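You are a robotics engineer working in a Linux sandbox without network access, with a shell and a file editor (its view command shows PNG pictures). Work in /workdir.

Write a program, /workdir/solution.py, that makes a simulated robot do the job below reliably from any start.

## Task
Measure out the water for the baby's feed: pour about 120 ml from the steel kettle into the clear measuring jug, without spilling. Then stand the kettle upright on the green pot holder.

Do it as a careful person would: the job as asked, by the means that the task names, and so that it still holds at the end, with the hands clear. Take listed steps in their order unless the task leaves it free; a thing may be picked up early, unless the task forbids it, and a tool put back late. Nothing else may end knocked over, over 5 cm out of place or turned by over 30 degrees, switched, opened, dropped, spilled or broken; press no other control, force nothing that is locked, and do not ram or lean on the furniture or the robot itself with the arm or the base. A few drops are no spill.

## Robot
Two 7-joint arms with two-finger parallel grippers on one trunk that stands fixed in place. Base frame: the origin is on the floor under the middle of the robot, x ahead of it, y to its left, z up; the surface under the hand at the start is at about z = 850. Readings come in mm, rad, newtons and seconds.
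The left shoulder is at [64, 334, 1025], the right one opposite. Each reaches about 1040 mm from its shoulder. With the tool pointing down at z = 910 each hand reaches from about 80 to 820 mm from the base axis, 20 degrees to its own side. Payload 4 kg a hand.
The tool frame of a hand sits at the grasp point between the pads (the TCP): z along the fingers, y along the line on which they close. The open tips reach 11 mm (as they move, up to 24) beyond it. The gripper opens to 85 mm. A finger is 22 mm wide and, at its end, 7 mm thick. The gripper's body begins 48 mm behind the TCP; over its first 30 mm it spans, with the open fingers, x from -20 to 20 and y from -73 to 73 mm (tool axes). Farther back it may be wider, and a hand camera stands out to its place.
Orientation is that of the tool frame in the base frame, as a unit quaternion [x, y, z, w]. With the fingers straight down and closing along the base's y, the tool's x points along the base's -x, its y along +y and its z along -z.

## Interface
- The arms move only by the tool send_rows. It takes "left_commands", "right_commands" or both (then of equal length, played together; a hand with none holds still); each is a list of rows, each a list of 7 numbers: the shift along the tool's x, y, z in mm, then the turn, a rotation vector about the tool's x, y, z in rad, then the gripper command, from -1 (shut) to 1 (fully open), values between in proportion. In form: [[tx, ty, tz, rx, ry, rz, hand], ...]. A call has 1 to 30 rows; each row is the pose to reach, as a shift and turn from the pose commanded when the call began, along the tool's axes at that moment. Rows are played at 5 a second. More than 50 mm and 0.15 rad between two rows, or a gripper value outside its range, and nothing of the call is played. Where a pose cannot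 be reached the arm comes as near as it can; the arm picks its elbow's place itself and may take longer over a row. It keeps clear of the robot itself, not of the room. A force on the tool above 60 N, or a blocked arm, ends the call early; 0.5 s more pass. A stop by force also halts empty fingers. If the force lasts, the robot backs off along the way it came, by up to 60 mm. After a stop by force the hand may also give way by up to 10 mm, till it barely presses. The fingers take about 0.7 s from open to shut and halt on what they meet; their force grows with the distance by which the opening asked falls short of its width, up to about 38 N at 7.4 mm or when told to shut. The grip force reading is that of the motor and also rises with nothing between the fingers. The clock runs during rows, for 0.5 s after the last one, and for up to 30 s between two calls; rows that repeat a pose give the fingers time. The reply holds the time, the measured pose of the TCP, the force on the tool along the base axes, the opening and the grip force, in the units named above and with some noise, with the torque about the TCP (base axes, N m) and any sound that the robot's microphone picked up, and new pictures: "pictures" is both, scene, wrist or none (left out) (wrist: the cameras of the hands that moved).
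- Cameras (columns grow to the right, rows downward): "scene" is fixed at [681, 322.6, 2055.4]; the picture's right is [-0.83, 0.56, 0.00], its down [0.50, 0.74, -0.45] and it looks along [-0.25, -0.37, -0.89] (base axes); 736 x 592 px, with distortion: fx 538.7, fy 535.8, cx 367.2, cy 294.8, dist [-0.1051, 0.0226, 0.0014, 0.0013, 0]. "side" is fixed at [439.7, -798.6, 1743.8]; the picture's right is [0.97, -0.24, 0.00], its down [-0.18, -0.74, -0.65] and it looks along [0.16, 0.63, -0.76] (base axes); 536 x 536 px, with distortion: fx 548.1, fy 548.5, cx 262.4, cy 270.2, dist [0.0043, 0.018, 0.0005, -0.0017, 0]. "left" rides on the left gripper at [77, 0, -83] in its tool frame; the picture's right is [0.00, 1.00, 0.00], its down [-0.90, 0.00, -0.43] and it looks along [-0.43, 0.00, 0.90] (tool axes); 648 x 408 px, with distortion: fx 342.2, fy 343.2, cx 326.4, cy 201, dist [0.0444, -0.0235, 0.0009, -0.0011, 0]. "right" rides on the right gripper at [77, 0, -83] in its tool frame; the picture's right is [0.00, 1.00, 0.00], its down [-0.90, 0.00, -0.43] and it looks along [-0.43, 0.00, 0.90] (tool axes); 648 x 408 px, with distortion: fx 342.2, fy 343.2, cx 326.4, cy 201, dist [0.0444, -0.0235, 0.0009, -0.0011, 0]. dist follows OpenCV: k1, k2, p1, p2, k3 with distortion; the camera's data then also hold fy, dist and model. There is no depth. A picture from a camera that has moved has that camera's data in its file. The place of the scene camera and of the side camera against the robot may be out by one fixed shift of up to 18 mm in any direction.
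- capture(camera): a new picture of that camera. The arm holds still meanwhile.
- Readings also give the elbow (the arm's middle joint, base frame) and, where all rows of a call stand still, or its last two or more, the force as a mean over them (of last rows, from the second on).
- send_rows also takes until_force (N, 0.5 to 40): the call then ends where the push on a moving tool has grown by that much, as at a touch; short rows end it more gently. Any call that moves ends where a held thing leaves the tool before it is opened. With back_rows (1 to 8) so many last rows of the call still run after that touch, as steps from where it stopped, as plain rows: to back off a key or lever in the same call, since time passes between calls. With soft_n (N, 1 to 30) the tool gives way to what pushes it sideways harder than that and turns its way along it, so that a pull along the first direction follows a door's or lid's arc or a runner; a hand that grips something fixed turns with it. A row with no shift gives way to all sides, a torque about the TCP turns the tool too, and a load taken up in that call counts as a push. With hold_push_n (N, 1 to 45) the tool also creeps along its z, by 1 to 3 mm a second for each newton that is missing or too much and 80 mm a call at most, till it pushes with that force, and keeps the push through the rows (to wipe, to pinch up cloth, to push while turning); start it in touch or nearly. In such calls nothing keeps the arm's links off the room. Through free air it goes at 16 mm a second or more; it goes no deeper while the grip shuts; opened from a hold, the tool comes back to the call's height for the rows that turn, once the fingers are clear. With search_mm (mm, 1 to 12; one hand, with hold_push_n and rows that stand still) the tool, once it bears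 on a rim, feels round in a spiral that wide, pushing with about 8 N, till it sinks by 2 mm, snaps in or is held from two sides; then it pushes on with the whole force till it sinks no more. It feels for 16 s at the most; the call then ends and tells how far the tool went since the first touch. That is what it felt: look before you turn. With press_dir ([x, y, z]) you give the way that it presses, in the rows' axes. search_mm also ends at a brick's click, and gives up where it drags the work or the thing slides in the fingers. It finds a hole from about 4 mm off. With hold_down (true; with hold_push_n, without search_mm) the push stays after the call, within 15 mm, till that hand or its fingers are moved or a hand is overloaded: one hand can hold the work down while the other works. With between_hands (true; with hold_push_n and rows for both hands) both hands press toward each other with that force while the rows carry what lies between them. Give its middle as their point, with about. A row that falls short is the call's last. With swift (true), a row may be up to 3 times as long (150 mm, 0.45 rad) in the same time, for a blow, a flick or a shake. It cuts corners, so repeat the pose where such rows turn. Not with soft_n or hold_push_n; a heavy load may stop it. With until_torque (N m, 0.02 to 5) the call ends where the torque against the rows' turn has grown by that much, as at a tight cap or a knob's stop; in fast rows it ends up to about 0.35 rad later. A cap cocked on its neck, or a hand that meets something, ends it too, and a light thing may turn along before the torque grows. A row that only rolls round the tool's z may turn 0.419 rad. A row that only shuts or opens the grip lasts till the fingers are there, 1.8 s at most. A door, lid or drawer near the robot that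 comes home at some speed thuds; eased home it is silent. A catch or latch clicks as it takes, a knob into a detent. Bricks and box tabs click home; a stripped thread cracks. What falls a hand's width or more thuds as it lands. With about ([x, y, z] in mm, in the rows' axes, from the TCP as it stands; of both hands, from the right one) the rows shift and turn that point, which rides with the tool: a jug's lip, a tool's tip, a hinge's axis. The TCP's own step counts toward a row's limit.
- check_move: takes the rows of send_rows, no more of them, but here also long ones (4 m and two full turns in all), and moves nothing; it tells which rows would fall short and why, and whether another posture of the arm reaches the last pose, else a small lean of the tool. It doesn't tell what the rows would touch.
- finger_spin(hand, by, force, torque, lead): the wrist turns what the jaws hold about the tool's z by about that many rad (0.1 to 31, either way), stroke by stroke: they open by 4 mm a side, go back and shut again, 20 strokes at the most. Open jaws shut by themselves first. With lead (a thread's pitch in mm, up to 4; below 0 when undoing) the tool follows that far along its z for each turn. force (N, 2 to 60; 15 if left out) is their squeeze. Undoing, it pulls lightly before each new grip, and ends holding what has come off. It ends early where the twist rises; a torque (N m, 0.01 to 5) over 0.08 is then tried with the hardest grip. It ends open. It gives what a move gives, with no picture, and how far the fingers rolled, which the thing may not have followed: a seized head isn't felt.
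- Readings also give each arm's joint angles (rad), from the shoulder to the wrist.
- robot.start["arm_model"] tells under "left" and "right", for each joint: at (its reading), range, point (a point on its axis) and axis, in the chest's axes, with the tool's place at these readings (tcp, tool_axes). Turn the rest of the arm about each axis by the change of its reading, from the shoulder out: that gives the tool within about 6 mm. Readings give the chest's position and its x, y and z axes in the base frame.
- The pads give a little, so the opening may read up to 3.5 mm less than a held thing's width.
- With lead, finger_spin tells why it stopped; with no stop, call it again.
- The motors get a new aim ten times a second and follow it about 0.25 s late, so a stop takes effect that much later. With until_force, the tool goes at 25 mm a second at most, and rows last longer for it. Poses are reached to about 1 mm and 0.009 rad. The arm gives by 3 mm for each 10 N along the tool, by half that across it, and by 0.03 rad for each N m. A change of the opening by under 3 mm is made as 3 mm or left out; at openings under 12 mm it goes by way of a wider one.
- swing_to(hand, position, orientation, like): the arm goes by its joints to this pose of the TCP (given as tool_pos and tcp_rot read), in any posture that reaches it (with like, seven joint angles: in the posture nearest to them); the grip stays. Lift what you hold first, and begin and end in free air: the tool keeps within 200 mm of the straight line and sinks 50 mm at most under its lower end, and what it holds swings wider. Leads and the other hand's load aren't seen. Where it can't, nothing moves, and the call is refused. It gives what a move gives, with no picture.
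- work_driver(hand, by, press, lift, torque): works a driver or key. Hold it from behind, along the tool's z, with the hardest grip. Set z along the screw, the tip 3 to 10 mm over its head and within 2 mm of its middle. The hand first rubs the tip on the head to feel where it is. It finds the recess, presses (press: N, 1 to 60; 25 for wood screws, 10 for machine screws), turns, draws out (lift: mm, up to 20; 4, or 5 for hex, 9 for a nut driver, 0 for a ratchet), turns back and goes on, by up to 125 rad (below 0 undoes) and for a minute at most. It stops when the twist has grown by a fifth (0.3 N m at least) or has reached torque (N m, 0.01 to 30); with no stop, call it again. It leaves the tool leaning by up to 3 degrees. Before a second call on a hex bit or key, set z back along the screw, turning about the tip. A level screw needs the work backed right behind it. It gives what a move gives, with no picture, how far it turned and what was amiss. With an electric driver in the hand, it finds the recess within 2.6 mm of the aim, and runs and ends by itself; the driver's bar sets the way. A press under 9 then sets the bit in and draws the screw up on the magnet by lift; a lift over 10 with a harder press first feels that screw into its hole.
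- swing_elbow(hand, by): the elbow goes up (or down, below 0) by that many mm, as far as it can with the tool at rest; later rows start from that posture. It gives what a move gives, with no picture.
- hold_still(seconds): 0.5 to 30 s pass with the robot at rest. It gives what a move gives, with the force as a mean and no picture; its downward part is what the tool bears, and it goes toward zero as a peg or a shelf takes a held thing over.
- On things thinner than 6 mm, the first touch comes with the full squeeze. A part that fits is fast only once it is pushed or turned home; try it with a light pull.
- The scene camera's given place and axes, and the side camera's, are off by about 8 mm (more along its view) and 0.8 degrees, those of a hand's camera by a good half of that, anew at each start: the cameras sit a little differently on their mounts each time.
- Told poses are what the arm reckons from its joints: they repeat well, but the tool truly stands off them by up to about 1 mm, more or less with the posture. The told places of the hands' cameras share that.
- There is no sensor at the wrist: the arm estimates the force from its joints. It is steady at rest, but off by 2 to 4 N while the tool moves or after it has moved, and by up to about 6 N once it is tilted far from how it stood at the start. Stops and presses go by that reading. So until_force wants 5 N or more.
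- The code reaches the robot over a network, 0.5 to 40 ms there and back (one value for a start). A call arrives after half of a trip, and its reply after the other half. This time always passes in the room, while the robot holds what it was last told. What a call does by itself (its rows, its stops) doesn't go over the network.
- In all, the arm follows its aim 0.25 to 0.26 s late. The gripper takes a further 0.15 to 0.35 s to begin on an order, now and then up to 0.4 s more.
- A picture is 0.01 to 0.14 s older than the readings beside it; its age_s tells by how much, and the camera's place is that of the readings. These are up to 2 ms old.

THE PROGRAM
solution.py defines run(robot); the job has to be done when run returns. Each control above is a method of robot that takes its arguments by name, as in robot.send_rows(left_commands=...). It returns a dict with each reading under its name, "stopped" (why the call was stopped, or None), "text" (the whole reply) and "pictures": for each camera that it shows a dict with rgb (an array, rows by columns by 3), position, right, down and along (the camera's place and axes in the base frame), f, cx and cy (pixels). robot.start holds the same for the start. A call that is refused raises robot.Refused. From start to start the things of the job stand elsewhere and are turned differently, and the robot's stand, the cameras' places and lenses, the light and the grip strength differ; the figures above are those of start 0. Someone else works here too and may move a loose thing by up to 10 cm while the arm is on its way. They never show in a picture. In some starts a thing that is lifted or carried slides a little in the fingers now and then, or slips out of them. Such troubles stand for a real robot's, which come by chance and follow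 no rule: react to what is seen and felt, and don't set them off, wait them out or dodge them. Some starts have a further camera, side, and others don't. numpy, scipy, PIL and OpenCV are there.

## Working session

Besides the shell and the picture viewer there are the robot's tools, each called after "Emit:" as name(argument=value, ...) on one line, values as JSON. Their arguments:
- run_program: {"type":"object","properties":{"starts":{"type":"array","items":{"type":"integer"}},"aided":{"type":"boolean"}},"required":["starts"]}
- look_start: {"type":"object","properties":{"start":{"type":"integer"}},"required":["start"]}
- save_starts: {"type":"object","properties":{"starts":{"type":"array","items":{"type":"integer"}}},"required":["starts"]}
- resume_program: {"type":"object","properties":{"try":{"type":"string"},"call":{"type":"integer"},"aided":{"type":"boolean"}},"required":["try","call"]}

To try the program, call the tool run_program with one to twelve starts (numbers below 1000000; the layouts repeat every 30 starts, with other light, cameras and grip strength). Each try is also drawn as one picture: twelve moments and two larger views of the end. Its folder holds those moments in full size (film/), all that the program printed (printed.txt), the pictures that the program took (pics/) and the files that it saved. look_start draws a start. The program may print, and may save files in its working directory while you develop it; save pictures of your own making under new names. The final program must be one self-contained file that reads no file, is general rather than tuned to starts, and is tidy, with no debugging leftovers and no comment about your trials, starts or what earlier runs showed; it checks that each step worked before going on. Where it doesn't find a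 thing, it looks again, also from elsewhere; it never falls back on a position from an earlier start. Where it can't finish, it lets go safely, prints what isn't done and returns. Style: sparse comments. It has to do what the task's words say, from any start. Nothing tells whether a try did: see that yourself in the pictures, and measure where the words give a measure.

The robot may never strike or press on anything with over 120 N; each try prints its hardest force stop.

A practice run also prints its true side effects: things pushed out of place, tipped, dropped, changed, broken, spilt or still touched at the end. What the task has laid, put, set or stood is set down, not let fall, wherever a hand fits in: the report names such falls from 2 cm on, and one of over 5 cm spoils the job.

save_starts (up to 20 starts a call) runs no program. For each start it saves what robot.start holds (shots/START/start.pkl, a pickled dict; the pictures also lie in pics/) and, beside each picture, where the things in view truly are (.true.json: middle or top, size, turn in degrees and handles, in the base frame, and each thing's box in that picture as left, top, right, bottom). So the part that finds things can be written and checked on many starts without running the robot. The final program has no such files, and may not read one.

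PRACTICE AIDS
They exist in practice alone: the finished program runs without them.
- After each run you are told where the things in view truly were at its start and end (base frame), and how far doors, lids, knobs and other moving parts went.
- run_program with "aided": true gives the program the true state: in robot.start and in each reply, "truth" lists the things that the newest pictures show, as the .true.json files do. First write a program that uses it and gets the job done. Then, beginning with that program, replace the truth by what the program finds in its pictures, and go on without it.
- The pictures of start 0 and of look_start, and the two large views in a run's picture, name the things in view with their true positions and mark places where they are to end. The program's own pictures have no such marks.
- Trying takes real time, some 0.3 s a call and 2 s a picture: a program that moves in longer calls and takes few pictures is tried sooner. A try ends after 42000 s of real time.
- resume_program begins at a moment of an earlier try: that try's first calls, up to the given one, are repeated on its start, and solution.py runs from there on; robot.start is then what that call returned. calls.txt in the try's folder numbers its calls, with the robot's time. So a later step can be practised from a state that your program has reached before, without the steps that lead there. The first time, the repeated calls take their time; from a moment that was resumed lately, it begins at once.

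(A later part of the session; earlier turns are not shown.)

```bash
cd /workdir && ls -la src dev && wc -l src/* && cat build.sh && cat src/a_*.py src/b_view.py
```

```text
dev:
total 60
drwxr-xr-x 2 agent agent 4096 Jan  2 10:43 .
drwxr-xr-x 8 agent agent 4096 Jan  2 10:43 ..
-rw-r--r-- 1 agent agent 2845 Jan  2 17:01 aid.py
-rw-r--r-- 1 agent agent 9640 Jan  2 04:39 base.py
-rw-r--r-- 1 agent agent 1636 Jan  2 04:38 e1.py
-rw-r--r-- 1 agent agent 1356 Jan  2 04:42 e2.py
-rw-r--r-- 1 agent agent  599 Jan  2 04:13 kin0.py
-rw-r--r-- 1 agent agent 7840 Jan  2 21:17 lib.py
-rw-r--r-- 1 agent agent  501 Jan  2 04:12 mont.py
-rw-r--r-- 1 agent agent 2444 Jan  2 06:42 x1.py
-rw-r--r-- 1 agent agent 1271 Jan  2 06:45 x2.py
-rw-r--r-- 1 agent agent 1469 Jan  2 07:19 x3.py

src:
total 84
drwxr-xr-x 2 agent agent  4096 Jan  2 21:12 .
drwxr-xr-x 8 agent agent  4096 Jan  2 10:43 ..
-rw-r--r-- 1 agent agent  7866 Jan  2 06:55 a_geom.py
-rw-r--r-- 1 agent agent  4975 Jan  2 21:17 b_view.py
-rw-r--r-- 1 agent agent  8919 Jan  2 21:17 c_find.py
-rw-r--r-- 1 agent agent  1877 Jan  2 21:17 d_level.py
-rw-r--r-- 1 agent agent  5317 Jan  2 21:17 e_room.py
-rw-r--r-- 1 agent agent 17606 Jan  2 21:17 f_plan.py
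-rw-r--r-- 1 agent agent  3507 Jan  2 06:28 g_body.py
-rw-r--r-- 1 agent agent 11451 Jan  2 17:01 h_job.py
  186 src/a_geom.py
   98 src/b_view.py
  162 src/c_find.py
   38 src/d_level.py
   97 src/e_room.py
  329 src/f_plan.py
   77 src/g_body.py
  246 src/h_job.py
 1233 total
cd /workdir; cat src/[a-y]_*.py "$@" > solution.py
"""Pour 120 ml from the kettle into the measuring jug, then stand the kettle on the pot holder.

Lengths are in mm and angles in rad. A pose is a pair (position, rotation matrix) in the base frame.
"""
from collections import namedtuple
from itertools import product

import cv2
import numpy as np
from scipy import ndimage
from scipy.optimize import minimize
from scipy.spatial import cKDTree
from scipy.spatial.transform import Rotation

TARGET_ML = 120
COUNTER = 850.0
DEG = np.pi / 180
X, Y, Z = np.eye(3)
OTHER = {"left": "right", "right": "left"}


class Trouble(Exception):
    """A step could not be done or did not work."""


# ---------------------------------------------------------------- geometry

def unit(v):
    return v / (np.linalg.norm(v, axis=-1, keepdims=True) + 1e-12)


def wrap(a):
    return (a + np.pi) % (2 * np.pi) - np.pi


def rot_z(a):
    c, s, o = np.cos(a), np.sin(a), np.zeros(np.shape(a))
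    return np.stack([c, -s, o, s, c, o, o, o, o + 1], -1).reshape(*np.shape(a), 3, 3)


def rot_y(a):
    c, s, o = np.cos(a), np.sin(a), np.zeros(np.shape(a))
    return np.stack([c, o, s, o, o + 1, o, -s, o, c], -1).reshape(*np.shape(a), 3, 3)


def heading(a):
    return rot_z(a)[..., 0]


def bearing(v):
    return np.arctan2(v[..., 1], v[..., 0])


def placed(pose, points):
    """Points (m, 3) of a frame, for one pose or an array of poses."""
    return pose[0][..., None, :] + points @ np.swapaxes(pose[1], -1, -2)


def compose(a, b):
    return a[0] + (a[1] @ b[0][..., None])[..., 0], a[1] @ b[1]


def inverse(pose):
    back = np.swapaxes(pose[1], -1, -2)
    return -(back @ pose[0][..., None])[..., 0], back


def shifted(pose, by):
    return pose[0] + by, pose[1]


def standing(place, height=0.0):
    """The pose of an upright thing at place = (x, y, yaw)."""
    place = np.asarray(place, float)
    return place * [1, 1, 0] + (COUNTER + height) * Z, rot_z(place[..., 2])


def path_through(poses, step=25.0, turn=0.07):
    """Evenly spaced poses along straight legs, without the first."""
    points, frames = [], []
    for (p0, r0), (p1, r1) in zip(poses, poses[1:]):
        spin = Rotation.from_matrix(r0.T @ r1).as_rotvec()
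        n = int(max(np.linalg.norm(p1 - p0) / step, np.linalg.norm(spin) / turn)) + 1
        t = np.arange(1, n + 1)[:, None] / n
        points.append(p0 + t * (p1 - p0))
        frames.append(r0 @ Rotation.from_rotvec(t * spin).as_matrix())
    return np.concatenate(points), np.concatenate(frames)


# ---------------------------------------------------------------- the arms

UPPER_ARM, FOREARM, HAND = 420.8, 314.3, 309.5
SHOULDER = {"left": np.array([60, 330, 1024.8]), "right": np.array([60, -330, 1024.8])}
JOINT_SIGN = {"left": np.array([-1, 1, 1, 1, 1, 1, 1]), "right": np.array([1, 1, -1, 1, -1, 1, -1])}
JOINT_MAX = np.array([3.054, 2.199, 3.054, 2.53, 3.054, 2.042, 3.054])
JOINT_MIN = np.where(np.arange(7) == 3, 0.035, -JOINT_MAX)
HAND_BALLS = np.array([[0, -36, 2, 16], [0, 36, 2, 16], [0, -48, -48, 22], [0, 48, -48, 22], [0, 0, -70, 34],
                       [0, 0, -115, 42], [0, 0, -165, 46], [0, 0, -215, 47], [0, 0, -262, 48],
                       [74, 0, -88, 30], [55, -25, -165, 28], [55, 25, -165, 28]], float)
ARM_RADII = np.r_[HAND_BALLS[:, 3], [50] * 5, [55] * 5]
CAMERA_MOUNT = (np.array([77, 0, -83.0]), np.array([[0, 1, 0], [-0.903, 0, -0.43], [-0.43, 0, 0.903]]).T)


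def forward(hand, q):
    """The tool's pose, and a point on and the direction of each joint's axis."""
    a = q * JOINT_SIGN[hand]
    point = np.broadcast_to(SHOULDER[hand], a.shape[:-1] + (3,))
    frame, points, axes = np.eye(3), [], []
    for i, (link, aside) in enumerate(zip((0, UPPER_ARM, 0, FOREARM, 0, HAND, 0), (0, 11.8, 0, -12.8, 0, 0, 0))):
        frame = frame @ (rot_y if i % 2 else rot_z)(a[..., i])
        points.append(point)
        axes.append(frame[..., 2 - i % 2] * JOINT_SIGN[hand][i])
        point = point + link * frame[..., 2] + aside * np.sign(SHOULDER[hand][1]) * frame[..., 1]
    return (point, frame * [-1, -1, 1]), np.stack(points, -2), np.stack(axes, -2)


def postures(hand, pose, swivels=(-40, -15, 15, 40)):
    """Joint angles (n, k, 7) for n poses: each swivel of the elbow, both ways of shoulder and wrist."""
    swivel, shoulder, wrist = np.array(list(product(np.array(swivels) * DEG, (1, -1), (1, -1)))).T
    reach = (pose[0] - HAND * pose[1][..., 2] - SHOULDER[hand])[:, None]
    line = unit(reach)
    length = np.clip(np.linalg.norm(reach, axis=-1, keepdims=True), 150, UPPER_ARM + FOREARM - 0.01)
    along = (UPPER_ARM ** 2 - FOREARM ** 2 + length ** 2) / (2 * length)
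    up = unit(Z - line * line[..., 2:])
    out = np.cross(up, line) * np.sign(SHOULDER[hand][1])
    across = np.cos(swivel)[:, None] * up + np.sin(swivel)[:, None] * out
    elbow = along * line + np.sqrt(UPPER_ARM ** 2 - along ** 2) * across
    a1 = bearing(elbow * shoulder[:, None])
    a2 = shoulder * np.arccos(np.clip(elbow[..., 2] / UPPER_ARM, -1, 1))
    frame = rot_z(a1) @ rot_y(a2)
    fore = (unit(line * length - elbow)[..., None, :] @ frame)[..., 0, :]
    a3, a4 = bearing(fore), np.arccos(np.clip(fore[..., 2], -1, 1))
    rest = np.swapaxes(frame @ rot_z(a3) @ rot_y(a4), -1, -2) @ (pose[1] * [-1, -1, 1])[:, None]
    a5 = bearing(rest[..., 2] * wrist[:, None])
    a6 = wrist * np.arccos(np.clip(rest[..., 2, 2], -1, 1))
    a7 = np.arctan2(wrist * rest[..., 2, 1], -wrist * rest[..., 2, 0])
    return np.stack([a1, a2, a3, a4, a5, a6, a7], -1) * JOINT_SIGN[hand]


def slack(q):
    """Distance to the nearest joint limit; the stretched elbow counts a little earlier."""
    return np.minimum(q - JOINT_MIN - 0.1 * (np.arange(7) == 3), JOINT_MAX - q).min(-1)


def least_change(hand, q, error, rows=slice(None)):
    """The smallest change of the joints that makes up for these parts of the tool's error (shift, turn)."""
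    (tcp, _), origins, axes = forward(hand, q)
    jac = np.concatenate([np.cross(axes, tcp[..., None, :] - origins) / 500, axes], -1)[..., rows]
    gram = np.swapaxes(jac, -1, -2) @ jac + 2e-4 * np.eye(jac.shape[-1])
    error = (error / [500, 500, 500, 1, 1, 1])[..., rows, None]
    return np.clip((jac @ np.linalg.solve(gram, error))[..., 0], -0.25, 0.25)


def predict(hand, q, paths):
    """The joints (n, t, 7) that rows along these paths lead to, and how far they fall short."""
    steps = max(len(p) for p, _ in paths)
    points, frames = (np.array([path[i][np.minimum(np.arange(steps), len(path[i]) - 1)] for path in paths])
                      for i in (0, 1))
    q = np.broadcast_to(q, (len(paths), 7))
    trail, miss = [], np.zeros(len(paths))
    for t in range(steps):
        for _ in range(3):
            tcp, frame = forward(hand, q)[0]
            error = np.concatenate([points[:, t] - tcp, np.cross(frame, frames[:, t], axis=1).sum(-1) / 2], -1)
            q = q + least_change(hand, q, error)
        miss = np.maximum(miss, np.linalg.norm(error * [1, 1, 1, 300, 300, 300], axis=1))
        trail.append(q)
    return np.stack(trail, 1), miss


def arm_balls(hand, q):
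    pose, joints, _ = forward(hand, q)
    shoulder, elbow, wrist = (joints[..., i:i + 1, :] for i in (0, 3, 5))
    t = np.arange(5)[:, None] / 5
    return np.concatenate([placed(pose, HAND_BALLS[:, :3]), wrist + t * (elbow - wrist),
                           elbow + t * (shoulder - elbow)], -2)


def shoulder_torque(hand, q, centre=None, weight=0.0):
    """What the shoulder bears (N m), with a weight (N) at this point of the tool's frame."""
    pose, joints, axes = forward(hand, q)
    shoulder, elbow, wrist = (joints[..., i, :] for i in (0, 3, 5))
    moment = 49.2 * (elbow - shoulder) + 29.8 * (wrist - elbow) + 10.3 * (pose[0] - wrist)
    if weight:
        moment = moment + weight * (pose[0] + pose[1] @ centre - shoulder)
    return np.abs(np.cross(moment, axes[..., 1, :])[..., 2]) / 1000


# ---------------------------------------------------------------- pictures

class View:
    """A picture, the pose of its camera, and the filtered images that the searches use."""

    def __init__(self, picture, correction=np.zeros(6)):
        self.picture, self.rgb = picture, np.asarray(picture["rgb"])
        axes = np.column_stack([picture[k] for k in ("right", "down", "along")]).astype(float)
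        self.eye = np.asarray(picture["position"], float) + axes @ correction[:3]
        self.axes = axes @ Rotation.from_rotvec(correction[3:]).as_matrix()
        self.focal = float(picture["f"]), float(picture.get("fy", picture["f"]))
        self.centre = float(picture["cx"]), float(picture["cy"])
        self.dist = [float(k) for k in picture.get("dist", np.zeros(5))]
        self.light = np.log(self.rgb.mean(2, dtype=np.float32) + 12)
        red, green, blue = np.moveaxis(np.log(self.rgb + np.float32(12)), 2, 0)
        self.green = np.clip(green - np.maximum(red, blue), 0.05, 0.25)
        self.blurred, self.open = {}, np.pad(np.ones(np.subtract(self.light.shape, 4), np.uint8), 2)

    def project(self, points):
        x, y, z = (self.axes.T @ (points - self.eye).reshape(-1, 3).T).astype(np.float32)
        x, y = x / np.maximum(z, 1), y / np.maximum(z, 1)
        r2 = np.minimum(x * x + y * y, 2.2)
        k1, k2, p1, p2, k3 = self.dist
        stretch = 1 + r2 * (k1 + r2 * (k2 + r2 * k3)) + 2 * (p2 * x + p1 * y)
        u = (x * stretch + p2 * r2) * self.focal[0] + self.centre[0]
        v = (y * stretch + p1 * r2) * self.focal[1] + self.centre[1]
        return np.stack([np.where(r2 < 2.19, u, -1000), v], -1).reshape(*np.shape(points)[:-1], 2)

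    def covers(self, pixels):
        return self.sample(self.open, pixels) > 0

    def mask_fingers(self, tool, gap):
        for side in (1, -1):
            for part in finger_parts(gap):
                pixels = self.project(placed(tool, part * [1, side, 1]))
                cv2.fillConvexPoly(self.open, cv2.convexHull(pixels[pixels[:, 0] > -999].astype(np.int32)), 0)

    def sample(self, image, pixels):
        flat = pixels.reshape(-1, 2).astype(np.float32)
        grid = np.pad(flat, ((0, -len(flat) % 512), (0, 0))).reshape(-1, 512, 2)
        values = cv2.remap(image, grid, None, cv2.INTER_LINEAR, borderMode=cv2.BORDER_REPLICATE)
        return values.reshape(-1, *image.shape[2:])[:len(flat)].reshape(pixels.shape[:-1] + image.shape[2:])

    def contrast(self, strokes, blur, strong=0.3, image="light"):
        """Step and ridge across strokes (..., m, 3) and whether they are in view, each as a mean along the stroke.

        The step is positive where the stroke's left side, as seen by the camera, is the lighter one.
        """
        if (image, blur) not in self.blurred:
            self.blurred[image, blur] = cv2.GaussianBlur(getattr(self, image), (0, 0), blur)
        pixels = self.project(strokes)
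        aside = unit(pixels[..., -1:, ::-1] - pixels[..., :1, ::-1]) * np.float32([1, -1]) * float(0.6 + 1.2 * blur)
        left, middle, right = self.sample(self.blurred[image, blur], np.stack([pixels + aside, pixels, pixels - aside]))
        step, ridge = left - right, middle - (left + right) / 2 - np.abs(left - right) / 4
        seen = self.covers(pixels)
        mean = np.full(seen.shape[-1], 1 / seen.shape[-1], np.float32)
        return (np.tanh(step / strong) * seen) @ mean, (np.tanh(2 * ridge / strong) * seen) @ mean, seen @ mean


def finger_parts(gap):
    """The corners of a finger's pad and of its linkage, in the tool's frame."""
    tip = 24 - 13 * (gap / 85) ** 2
    pad = np.array(list(product((-12, 12), (gap / 2 - 1, gap / 2 + 9), (tip - 40, tip))))
    links = np.array(list(product((-19, 19), (gap / 2 - 3, gap / 2 + 24), (tip - 42,))))
    return pad, np.concatenate([links, np.array(list(product((-19, 19), (8, 62), (-52,))))])


def spaced(pieces, m=3):
    return ((np.arange(pieces * m) + 0.5) / (pieces * m)).reshape(pieces, m, 1)


def polyline(corners, pieces=1, m=3):
    corners = np.array(corners, float)
    return np.concatenate([a + spaced(pieces, m) * (b - a) for a, b in zip(corners, corners[1:])])


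def arc(radius, height, first, last, pieces, spout=0.0):
    angle = first + spaced(pieces) * (last - first)
    return (radius + spout * np.exp(-((angle - 180) / 19) ** 2)) * heading(angle[..., 0] * DEG) + height * Z


def climb(score, guess, steps, rounds=6):
    """Pattern search for the best score, which is computed for many guesses at once."""
    moves = np.array(list(product((0, -1, 1), repeat=len(guess)))) * steps
    for _ in range(rounds):
        for _ in range(4):
            scores = score(guess + moves)
            guess = guess + moves[scores.argmax()]
            if not scores.argmax():
                break
        moves = moves / 2
    return guess, scores.max()


def plane(xs, ys, height=0.0):
    return np.stack(np.broadcast_arrays(xs[:, None], ys[None, :], COUNTER + height), -1)
```

```bash
cd /workdir && cat src/c_find.py src/d_level.py
```

```text
def hand_correction(picture, tool):
    """A hand camera's true offset, along its own axes, from where the open fingers show."""
    view = View(picture)
    finger = np.concatenate([polyline(corners, pieces, 5) for corners, pieces in (
        ([(11, 44.5, 8.7), (11, 44.5, -26.5)], 3), ([(11, 49.5, -26.5), (11, 49.5, -3)], 2),
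        ([(11, 49.5, -3), (11, 49.5, 8.7), (11, 42.6, 8.7), (-10.5, 42.6, 8.7), (-10.5, 42.6, -13)], 1),
        ([(11, 44.5, -26.5), (11, 49.5, -26.5)], 1))])
    strokes = placed(tool, np.concatenate([finger, (finger * [1, -1, 1])[:, ::-1]]))
    always_light = np.arange(20) % 10 < 5

    def score(offsets, blur=0.8):
        step = view.contrast(strokes - (offsets @ view.axes.T)[:, None, None], blur)[0]
        return np.where(always_light, step, np.abs(step)).mean(-1)

    offsets = np.array(list(product(np.arange(-14.0, 15), np.arange(-14.0, 15), np.arange(-20.0, 21, 2))))
    best = offsets[np.argsort(-score(offsets, 1.5))[:8]]
    offset, match = max((climb(score, o, np.array([0.5, 0.5, 1]), 4) for o in best), key=lambda fit: fit[1])
    return np.r_[offset * (match > 0.45), 0, 0, 0]


def fixed_correction(view, sightings):
    """A fixed camera's true offset and turn, from rays (in its axes) to points that a hand's camera has placed."""
    rows, wanted = [np.diag([1 / 10] * 3 + [1 / 0.01] * 3)], [np.zeros(6)]
    for ray, point in sightings:
        point = (point - view.eye) @ view.axes
        across = (np.eye(3) - np.outer(ray, ray)) / 2.5
        rows.append(across @ np.hstack([np.eye(3), np.cross(np.eye(3), point).T]))
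        wanted.append(across @ point)
    return np.linalg.lstsq(np.vstack(rows), np.concatenate(wanted), rcond=None)[0]


# ---------------------------------------------------------------- finding the things

class Outline:
    """How a thing shows, in its own frame: z up from the middle of its foot, x towards its handle.

    Each line is (strokes, weight of a step, weight of a ridge, the side from which it can be seen).
    The flanks are those of a cone through two circles (radius, height).
    """

    def __init__(self, lines, cone, strong, image="light", grain=0.0):
        self.strokes = np.concatenate([line[0] for line in lines])
        self.step, self.ridge, side = (np.concatenate([[line[i]] * len(line[0]) for line in lines]) for i in (1, 2, 3))
        self.middles = self.strokes.mean(1)
        self.normals = np.where((side == "wall")[:, None], unit(self.middles * [1, 1, 0]) + 0.15 * Z, Z)
        self.cone, self.strong, self.image, self.grain = cone, strong, image, grain

    def flanks(self, eye):
        (r0, z0), (r1, z1) = self.cone
        radius = r0 + (r1 - r0) * (eye[:, 2] - z0) / (z1 - z0)
        half = np.arccos(np.clip(radius / np.linalg.norm(eye[:, :2], axis=1), -1, 1))
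        out = heading(bearing(eye)[:, None] + half[:, None] * [1, -1])[:, :, None, None]
        t = np.stack([spaced(3), spaced(3)[:, ::-1]])
        return ((r0 + t * (r1 - r0)) * out + (z0 + t * (z1 - z0)) * Z).reshape(len(eye), 6, 3, 3)

    def match(self, view, poses, blur):
        """How well the picture agrees with the thing at each of these poses, at most 1."""
        eye = ((view.eye - poses[0])[:, None] @ poses[1])[:, 0]
        facing = np.clip(8 * (unit(eye[:, None] - self.middles) * self.normals).sum(-1), 0, 1)
        strokes = placed(poses, self.strokes.reshape(-1, 3)).reshape(len(eye), -1, 3, 3)
        step, ridge, seen = view.contrast(strokes, blur, self.strong, self.image)
        weights = self.step + self.ridge
        total = (facing * (self.step * step + self.ridge * ridge)).sum(1)
        possible = (facing * weights * (0.4 + 0.6 * seen)).sum(1)
        if self.cone:
            strokes = placed(poses, self.flanks(eye).reshape(len(eye), -1, 3)).reshape(len(eye), -1, 3, 3)
            step, _, seen = view.contrast(strokes, blur, self.strong, self.image)
            total += np.maximum(step, -0.5 * step).sum(1)
            possible += (0.4 + 0.6 * seen).sum(1)
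        return total / np.maximum(possible, 0.4 * weights.sum())


JUG_FLOOR = 4.5
GOOD_MATCH = {"kettle": 0.38, "jug": 0.4, "holder": 0.3}
MIDDLE = {"kettle": 150, "jug": 80, "holder": 8}
OUTLINES = {
    "kettle": Outline([
        (arc(47, 185, 29, 331, 12), 0, 1.5, "top"),
        (polyline([(41.5, -22.5, 185), (37.5, -8, 185), (37.5, 8, 185), (41.5, 22.5, 185)]), 0, 1.5, "top"),
        (polyline([(-57, 27, 178), (-82, 0, 178), (-57, -27, 178)]), 0, 1, "top"),
        (polyline([(-13, 21, 185), (-13, -21, 185), (-32, -21, 185), (-32, 21, 185), (-13, 21, 185)]), 0.5, 0, "top"),
        (arc(85.5, 12, 14, 346, 12), 1, 0, "wall"),
        (arc(58.5, 163.5, 337, 207, 4), 1, 0, "wall"), (arc(58.5, 163.5, 153, 23, 4), 1, 0, "wall"),
        (polyline([(84, -18.5, 14), (61, -21, 163)], 3), 1, 0, "wall"),
        (polyline([(61, 21, 163), (84, 18.5, 14)], 3), 1, 0, "wall")], ((84, 15), (60, 160)), 0.3),
    "jug": Outline([
        (arc(59, 145, 0, 140, 6), 0, 1, "top"), (arc(59, 145, 220, 360, 6), 0, 1, "top"),
        (arc(59, 145, 140, 220, 6, 11.5), 0, 1, "top"),
        (arc(48.5, 5.5, 0, 360, 10), 0.7, 0, "top"), (arc(45.5, JUG_FLOOR, 0, 360, 10), 0, 0.5, "top"),
        (polyline([(62, -12, 137), (90, -12, 135)]), 1, 0, "top"),
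        (polyline([(90, 12, 135), (62, 12, 137)]), 1, 0, "top")], ((47, 10), (57, 135)), 0.05),
    "holder": Outline([
        (polyline([(-70, -91, 8), (70, -91, 8)], 4) @ rot_z(turn).T, 1, 0, "top")
        for turn in np.arange(4) * np.pi / 2], None, 0.08, "green", 14)}


def peaks(points, scores, apart, count):
    points, found = points[np.argsort(-scores)[:40 * count]], []
    while len(points) and len(found) < count:
        found.append(points[0])
        points = points[np.linalg.norm((points - points[0])[:, :2], axis=1) > apart]
    return np.array(found)


def find(view, name, around, radius, height=0.0, allowed=None):
    """The best place (x, y, yaw) for the thing within this radius, and its match."""
    outline = OUTLINES[name]
    pixel = np.linalg.norm(view.eye - standing(around, 100)[0]) / view.focal[0]
    step = max(1.7 * pixel, outline.grain, 2)
    coarse = round(0.62 * step / pixel, 1)

    def score(places, blur):
        return np.concatenate([outline.match(view, standing(places[i:i + 1500], height), blur)
                               for i in range(0, len(places), 1500)])

    span = np.arange(-radius, radius + 1, step)
    offsets = plane(span, span).reshape(-1, 3) * [1, 1, 0]
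    places = around + offsets[np.linalg.norm(offsets, axis=1) <= radius]
    places = places[np.any([view.covers(view.project(standing(places, h)[0])) for h in (0, 90, 180)], 0)]
    if allowed:
        places = places[allowed(places)]
    if not len(places):
        return np.asarray(around, float), 0.0
    scores = np.max([score(places + turn * Z, coarse) for turn in ((0, 0.5, 1) if outline.grain else (0,))], 0)
    nudges = np.array(list(product((-0.6 * step, 0, 0.6 * step), (-0.6 * step, 0, 0.6 * step), np.arange(48) * 7.5 * DEG)))
    places = (peaks(places, scores, 3 * step, 40)[:, None] + nudges).reshape(-1, 3)
    fits, steps = [], np.array([step / 3, step / 3, 0.04])
    for place in peaks(places, score(places, coarse), 2 * step, 5):
        for blur in (coarse, 0.9):
            turned = place + np.arange(0, 2 * np.pi, 0.06)[:, None] * Z
            place, match = climb(lambda p: score(p, blur), turned[score(turned, blur).argmax()], steps, 4)
        fits.append((place, match))
    return max(fits, key=lambda fit: fit[1])


def track(views, expected):
    """The pose of the held kettle, which may have slid and turned in the jaws, and its best match in a view."""
    spread, random = np.r_[5, 9, 11, np.array([6, 7, 7]) * DEG], np.random.default_rng(0)
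    pixels = [np.linalg.norm(view.eye - placed(expected, KETTLE_CENTRE[None])[0]) / view.focal[0] for view in views]

    def poses(changes):
        turn = Rotation.from_rotvec(changes[:, 3:] * spread[3:]).as_matrix()
        return compose(expected, (GRIP_POINT + changes[:, :3] * spread[:3] - turn @ GRIP_POINT, turn))

    def matches(changes, blur):
        return np.array([OUTLINES["kettle"].match(view, poses(changes), round(max(blur / pixel, 1), 1))
                         for view, pixel in zip(views, pixels)])

    def score(changes, blur):
        return matches(changes, blur).sum(0) - 0.004 * (changes ** 2).sum(1)

    fits = []
    for width in (0.3, 0.7, 1.1, 1.4):
        changes = random.normal(0, width, (2500, 6))
        for blur in (4, 3, 3, 2.5, 2, 2, 1.5, 1.5, 1, 1, 1, 1):
            best = changes[np.argsort(-score(changes, blur))[:30]]
            changes = np.concatenate([best, random.multivariate_normal(best[:10].mean(0), 1.3 * np.cov(best.T), 500)])
        fits.append(best[0])
    change = fits[score(np.array(fits), 1).argmax()][None]
    return tuple(part[0] for part in poses(change)), matches(change, 1).max()


ML_PER_MM = 7.3


class Gauge:
    """Reads the water in the jug from a camera at rest: what is added shows as a band on the near wall."""

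    def __init__(self, before, jug, ml):
        floor = standing(jug, JUG_FLOOR)[0]
        self.before, self.pose, self.ml = before, standing(jug[None]), ml
        self.depths = np.arange(-12, 50, 0.25)
        depth = self.depths[:, None, None] + ml / ML_PER_MM
        around = heading(bearing(before.eye - floor) + np.linspace(-45, 45, 41) * DEG)
        self.wall = before.project(floor + (46.5 + 0.07 * depth) * around + depth * Z)
        self.floor = before.project(floor + np.sqrt(np.arange(3000) / 2)[:, None] * heading(2.4 * np.arange(3000)))

    def jug_in_place(self, view):
        then, now = (OUTLINES["jug"].match(v, self.pose, 1.2)[0] for v in (self.before, view))
        return now > 0.3 * then

    def speckle(self, view):
        """How much the jug's floor has changed in fine detail, as it does with the first drops."""
        change = view.light - self.before.light
        fine = cv2.GaussianBlur(change, (0, 0), 0.7) - cv2.GaussianBlur(change, (0, 0), 3)
        return np.percentile(np.abs(view.sample(fine, self.floor)), 97)

    def read(self, view):
        change = ndimage.gaussian_filter1d(np.median(view.sample(view.light - self.before.light, self.wall), 1), 1.5)
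        change -= np.median(change[self.depths > 32])
        peak = np.abs(change * (np.abs(self.depths + 1) < 5)).argmax()
        change *= np.sign(change[peak])
        if change[peak] < 0.09:
            return self.ml
        dry = peak + (change[peak:] < 0.03).argmax()
        slope, index = np.gradient(change), np.arange(len(change))
        top = np.where((index > max(peak, dry - 12)) & (index <= dry + 2), slope, 1).argmin()
        return self.ml + ML_PER_MM * (self.depths[top] - self.depths[slope[:peak].argmax()])
```

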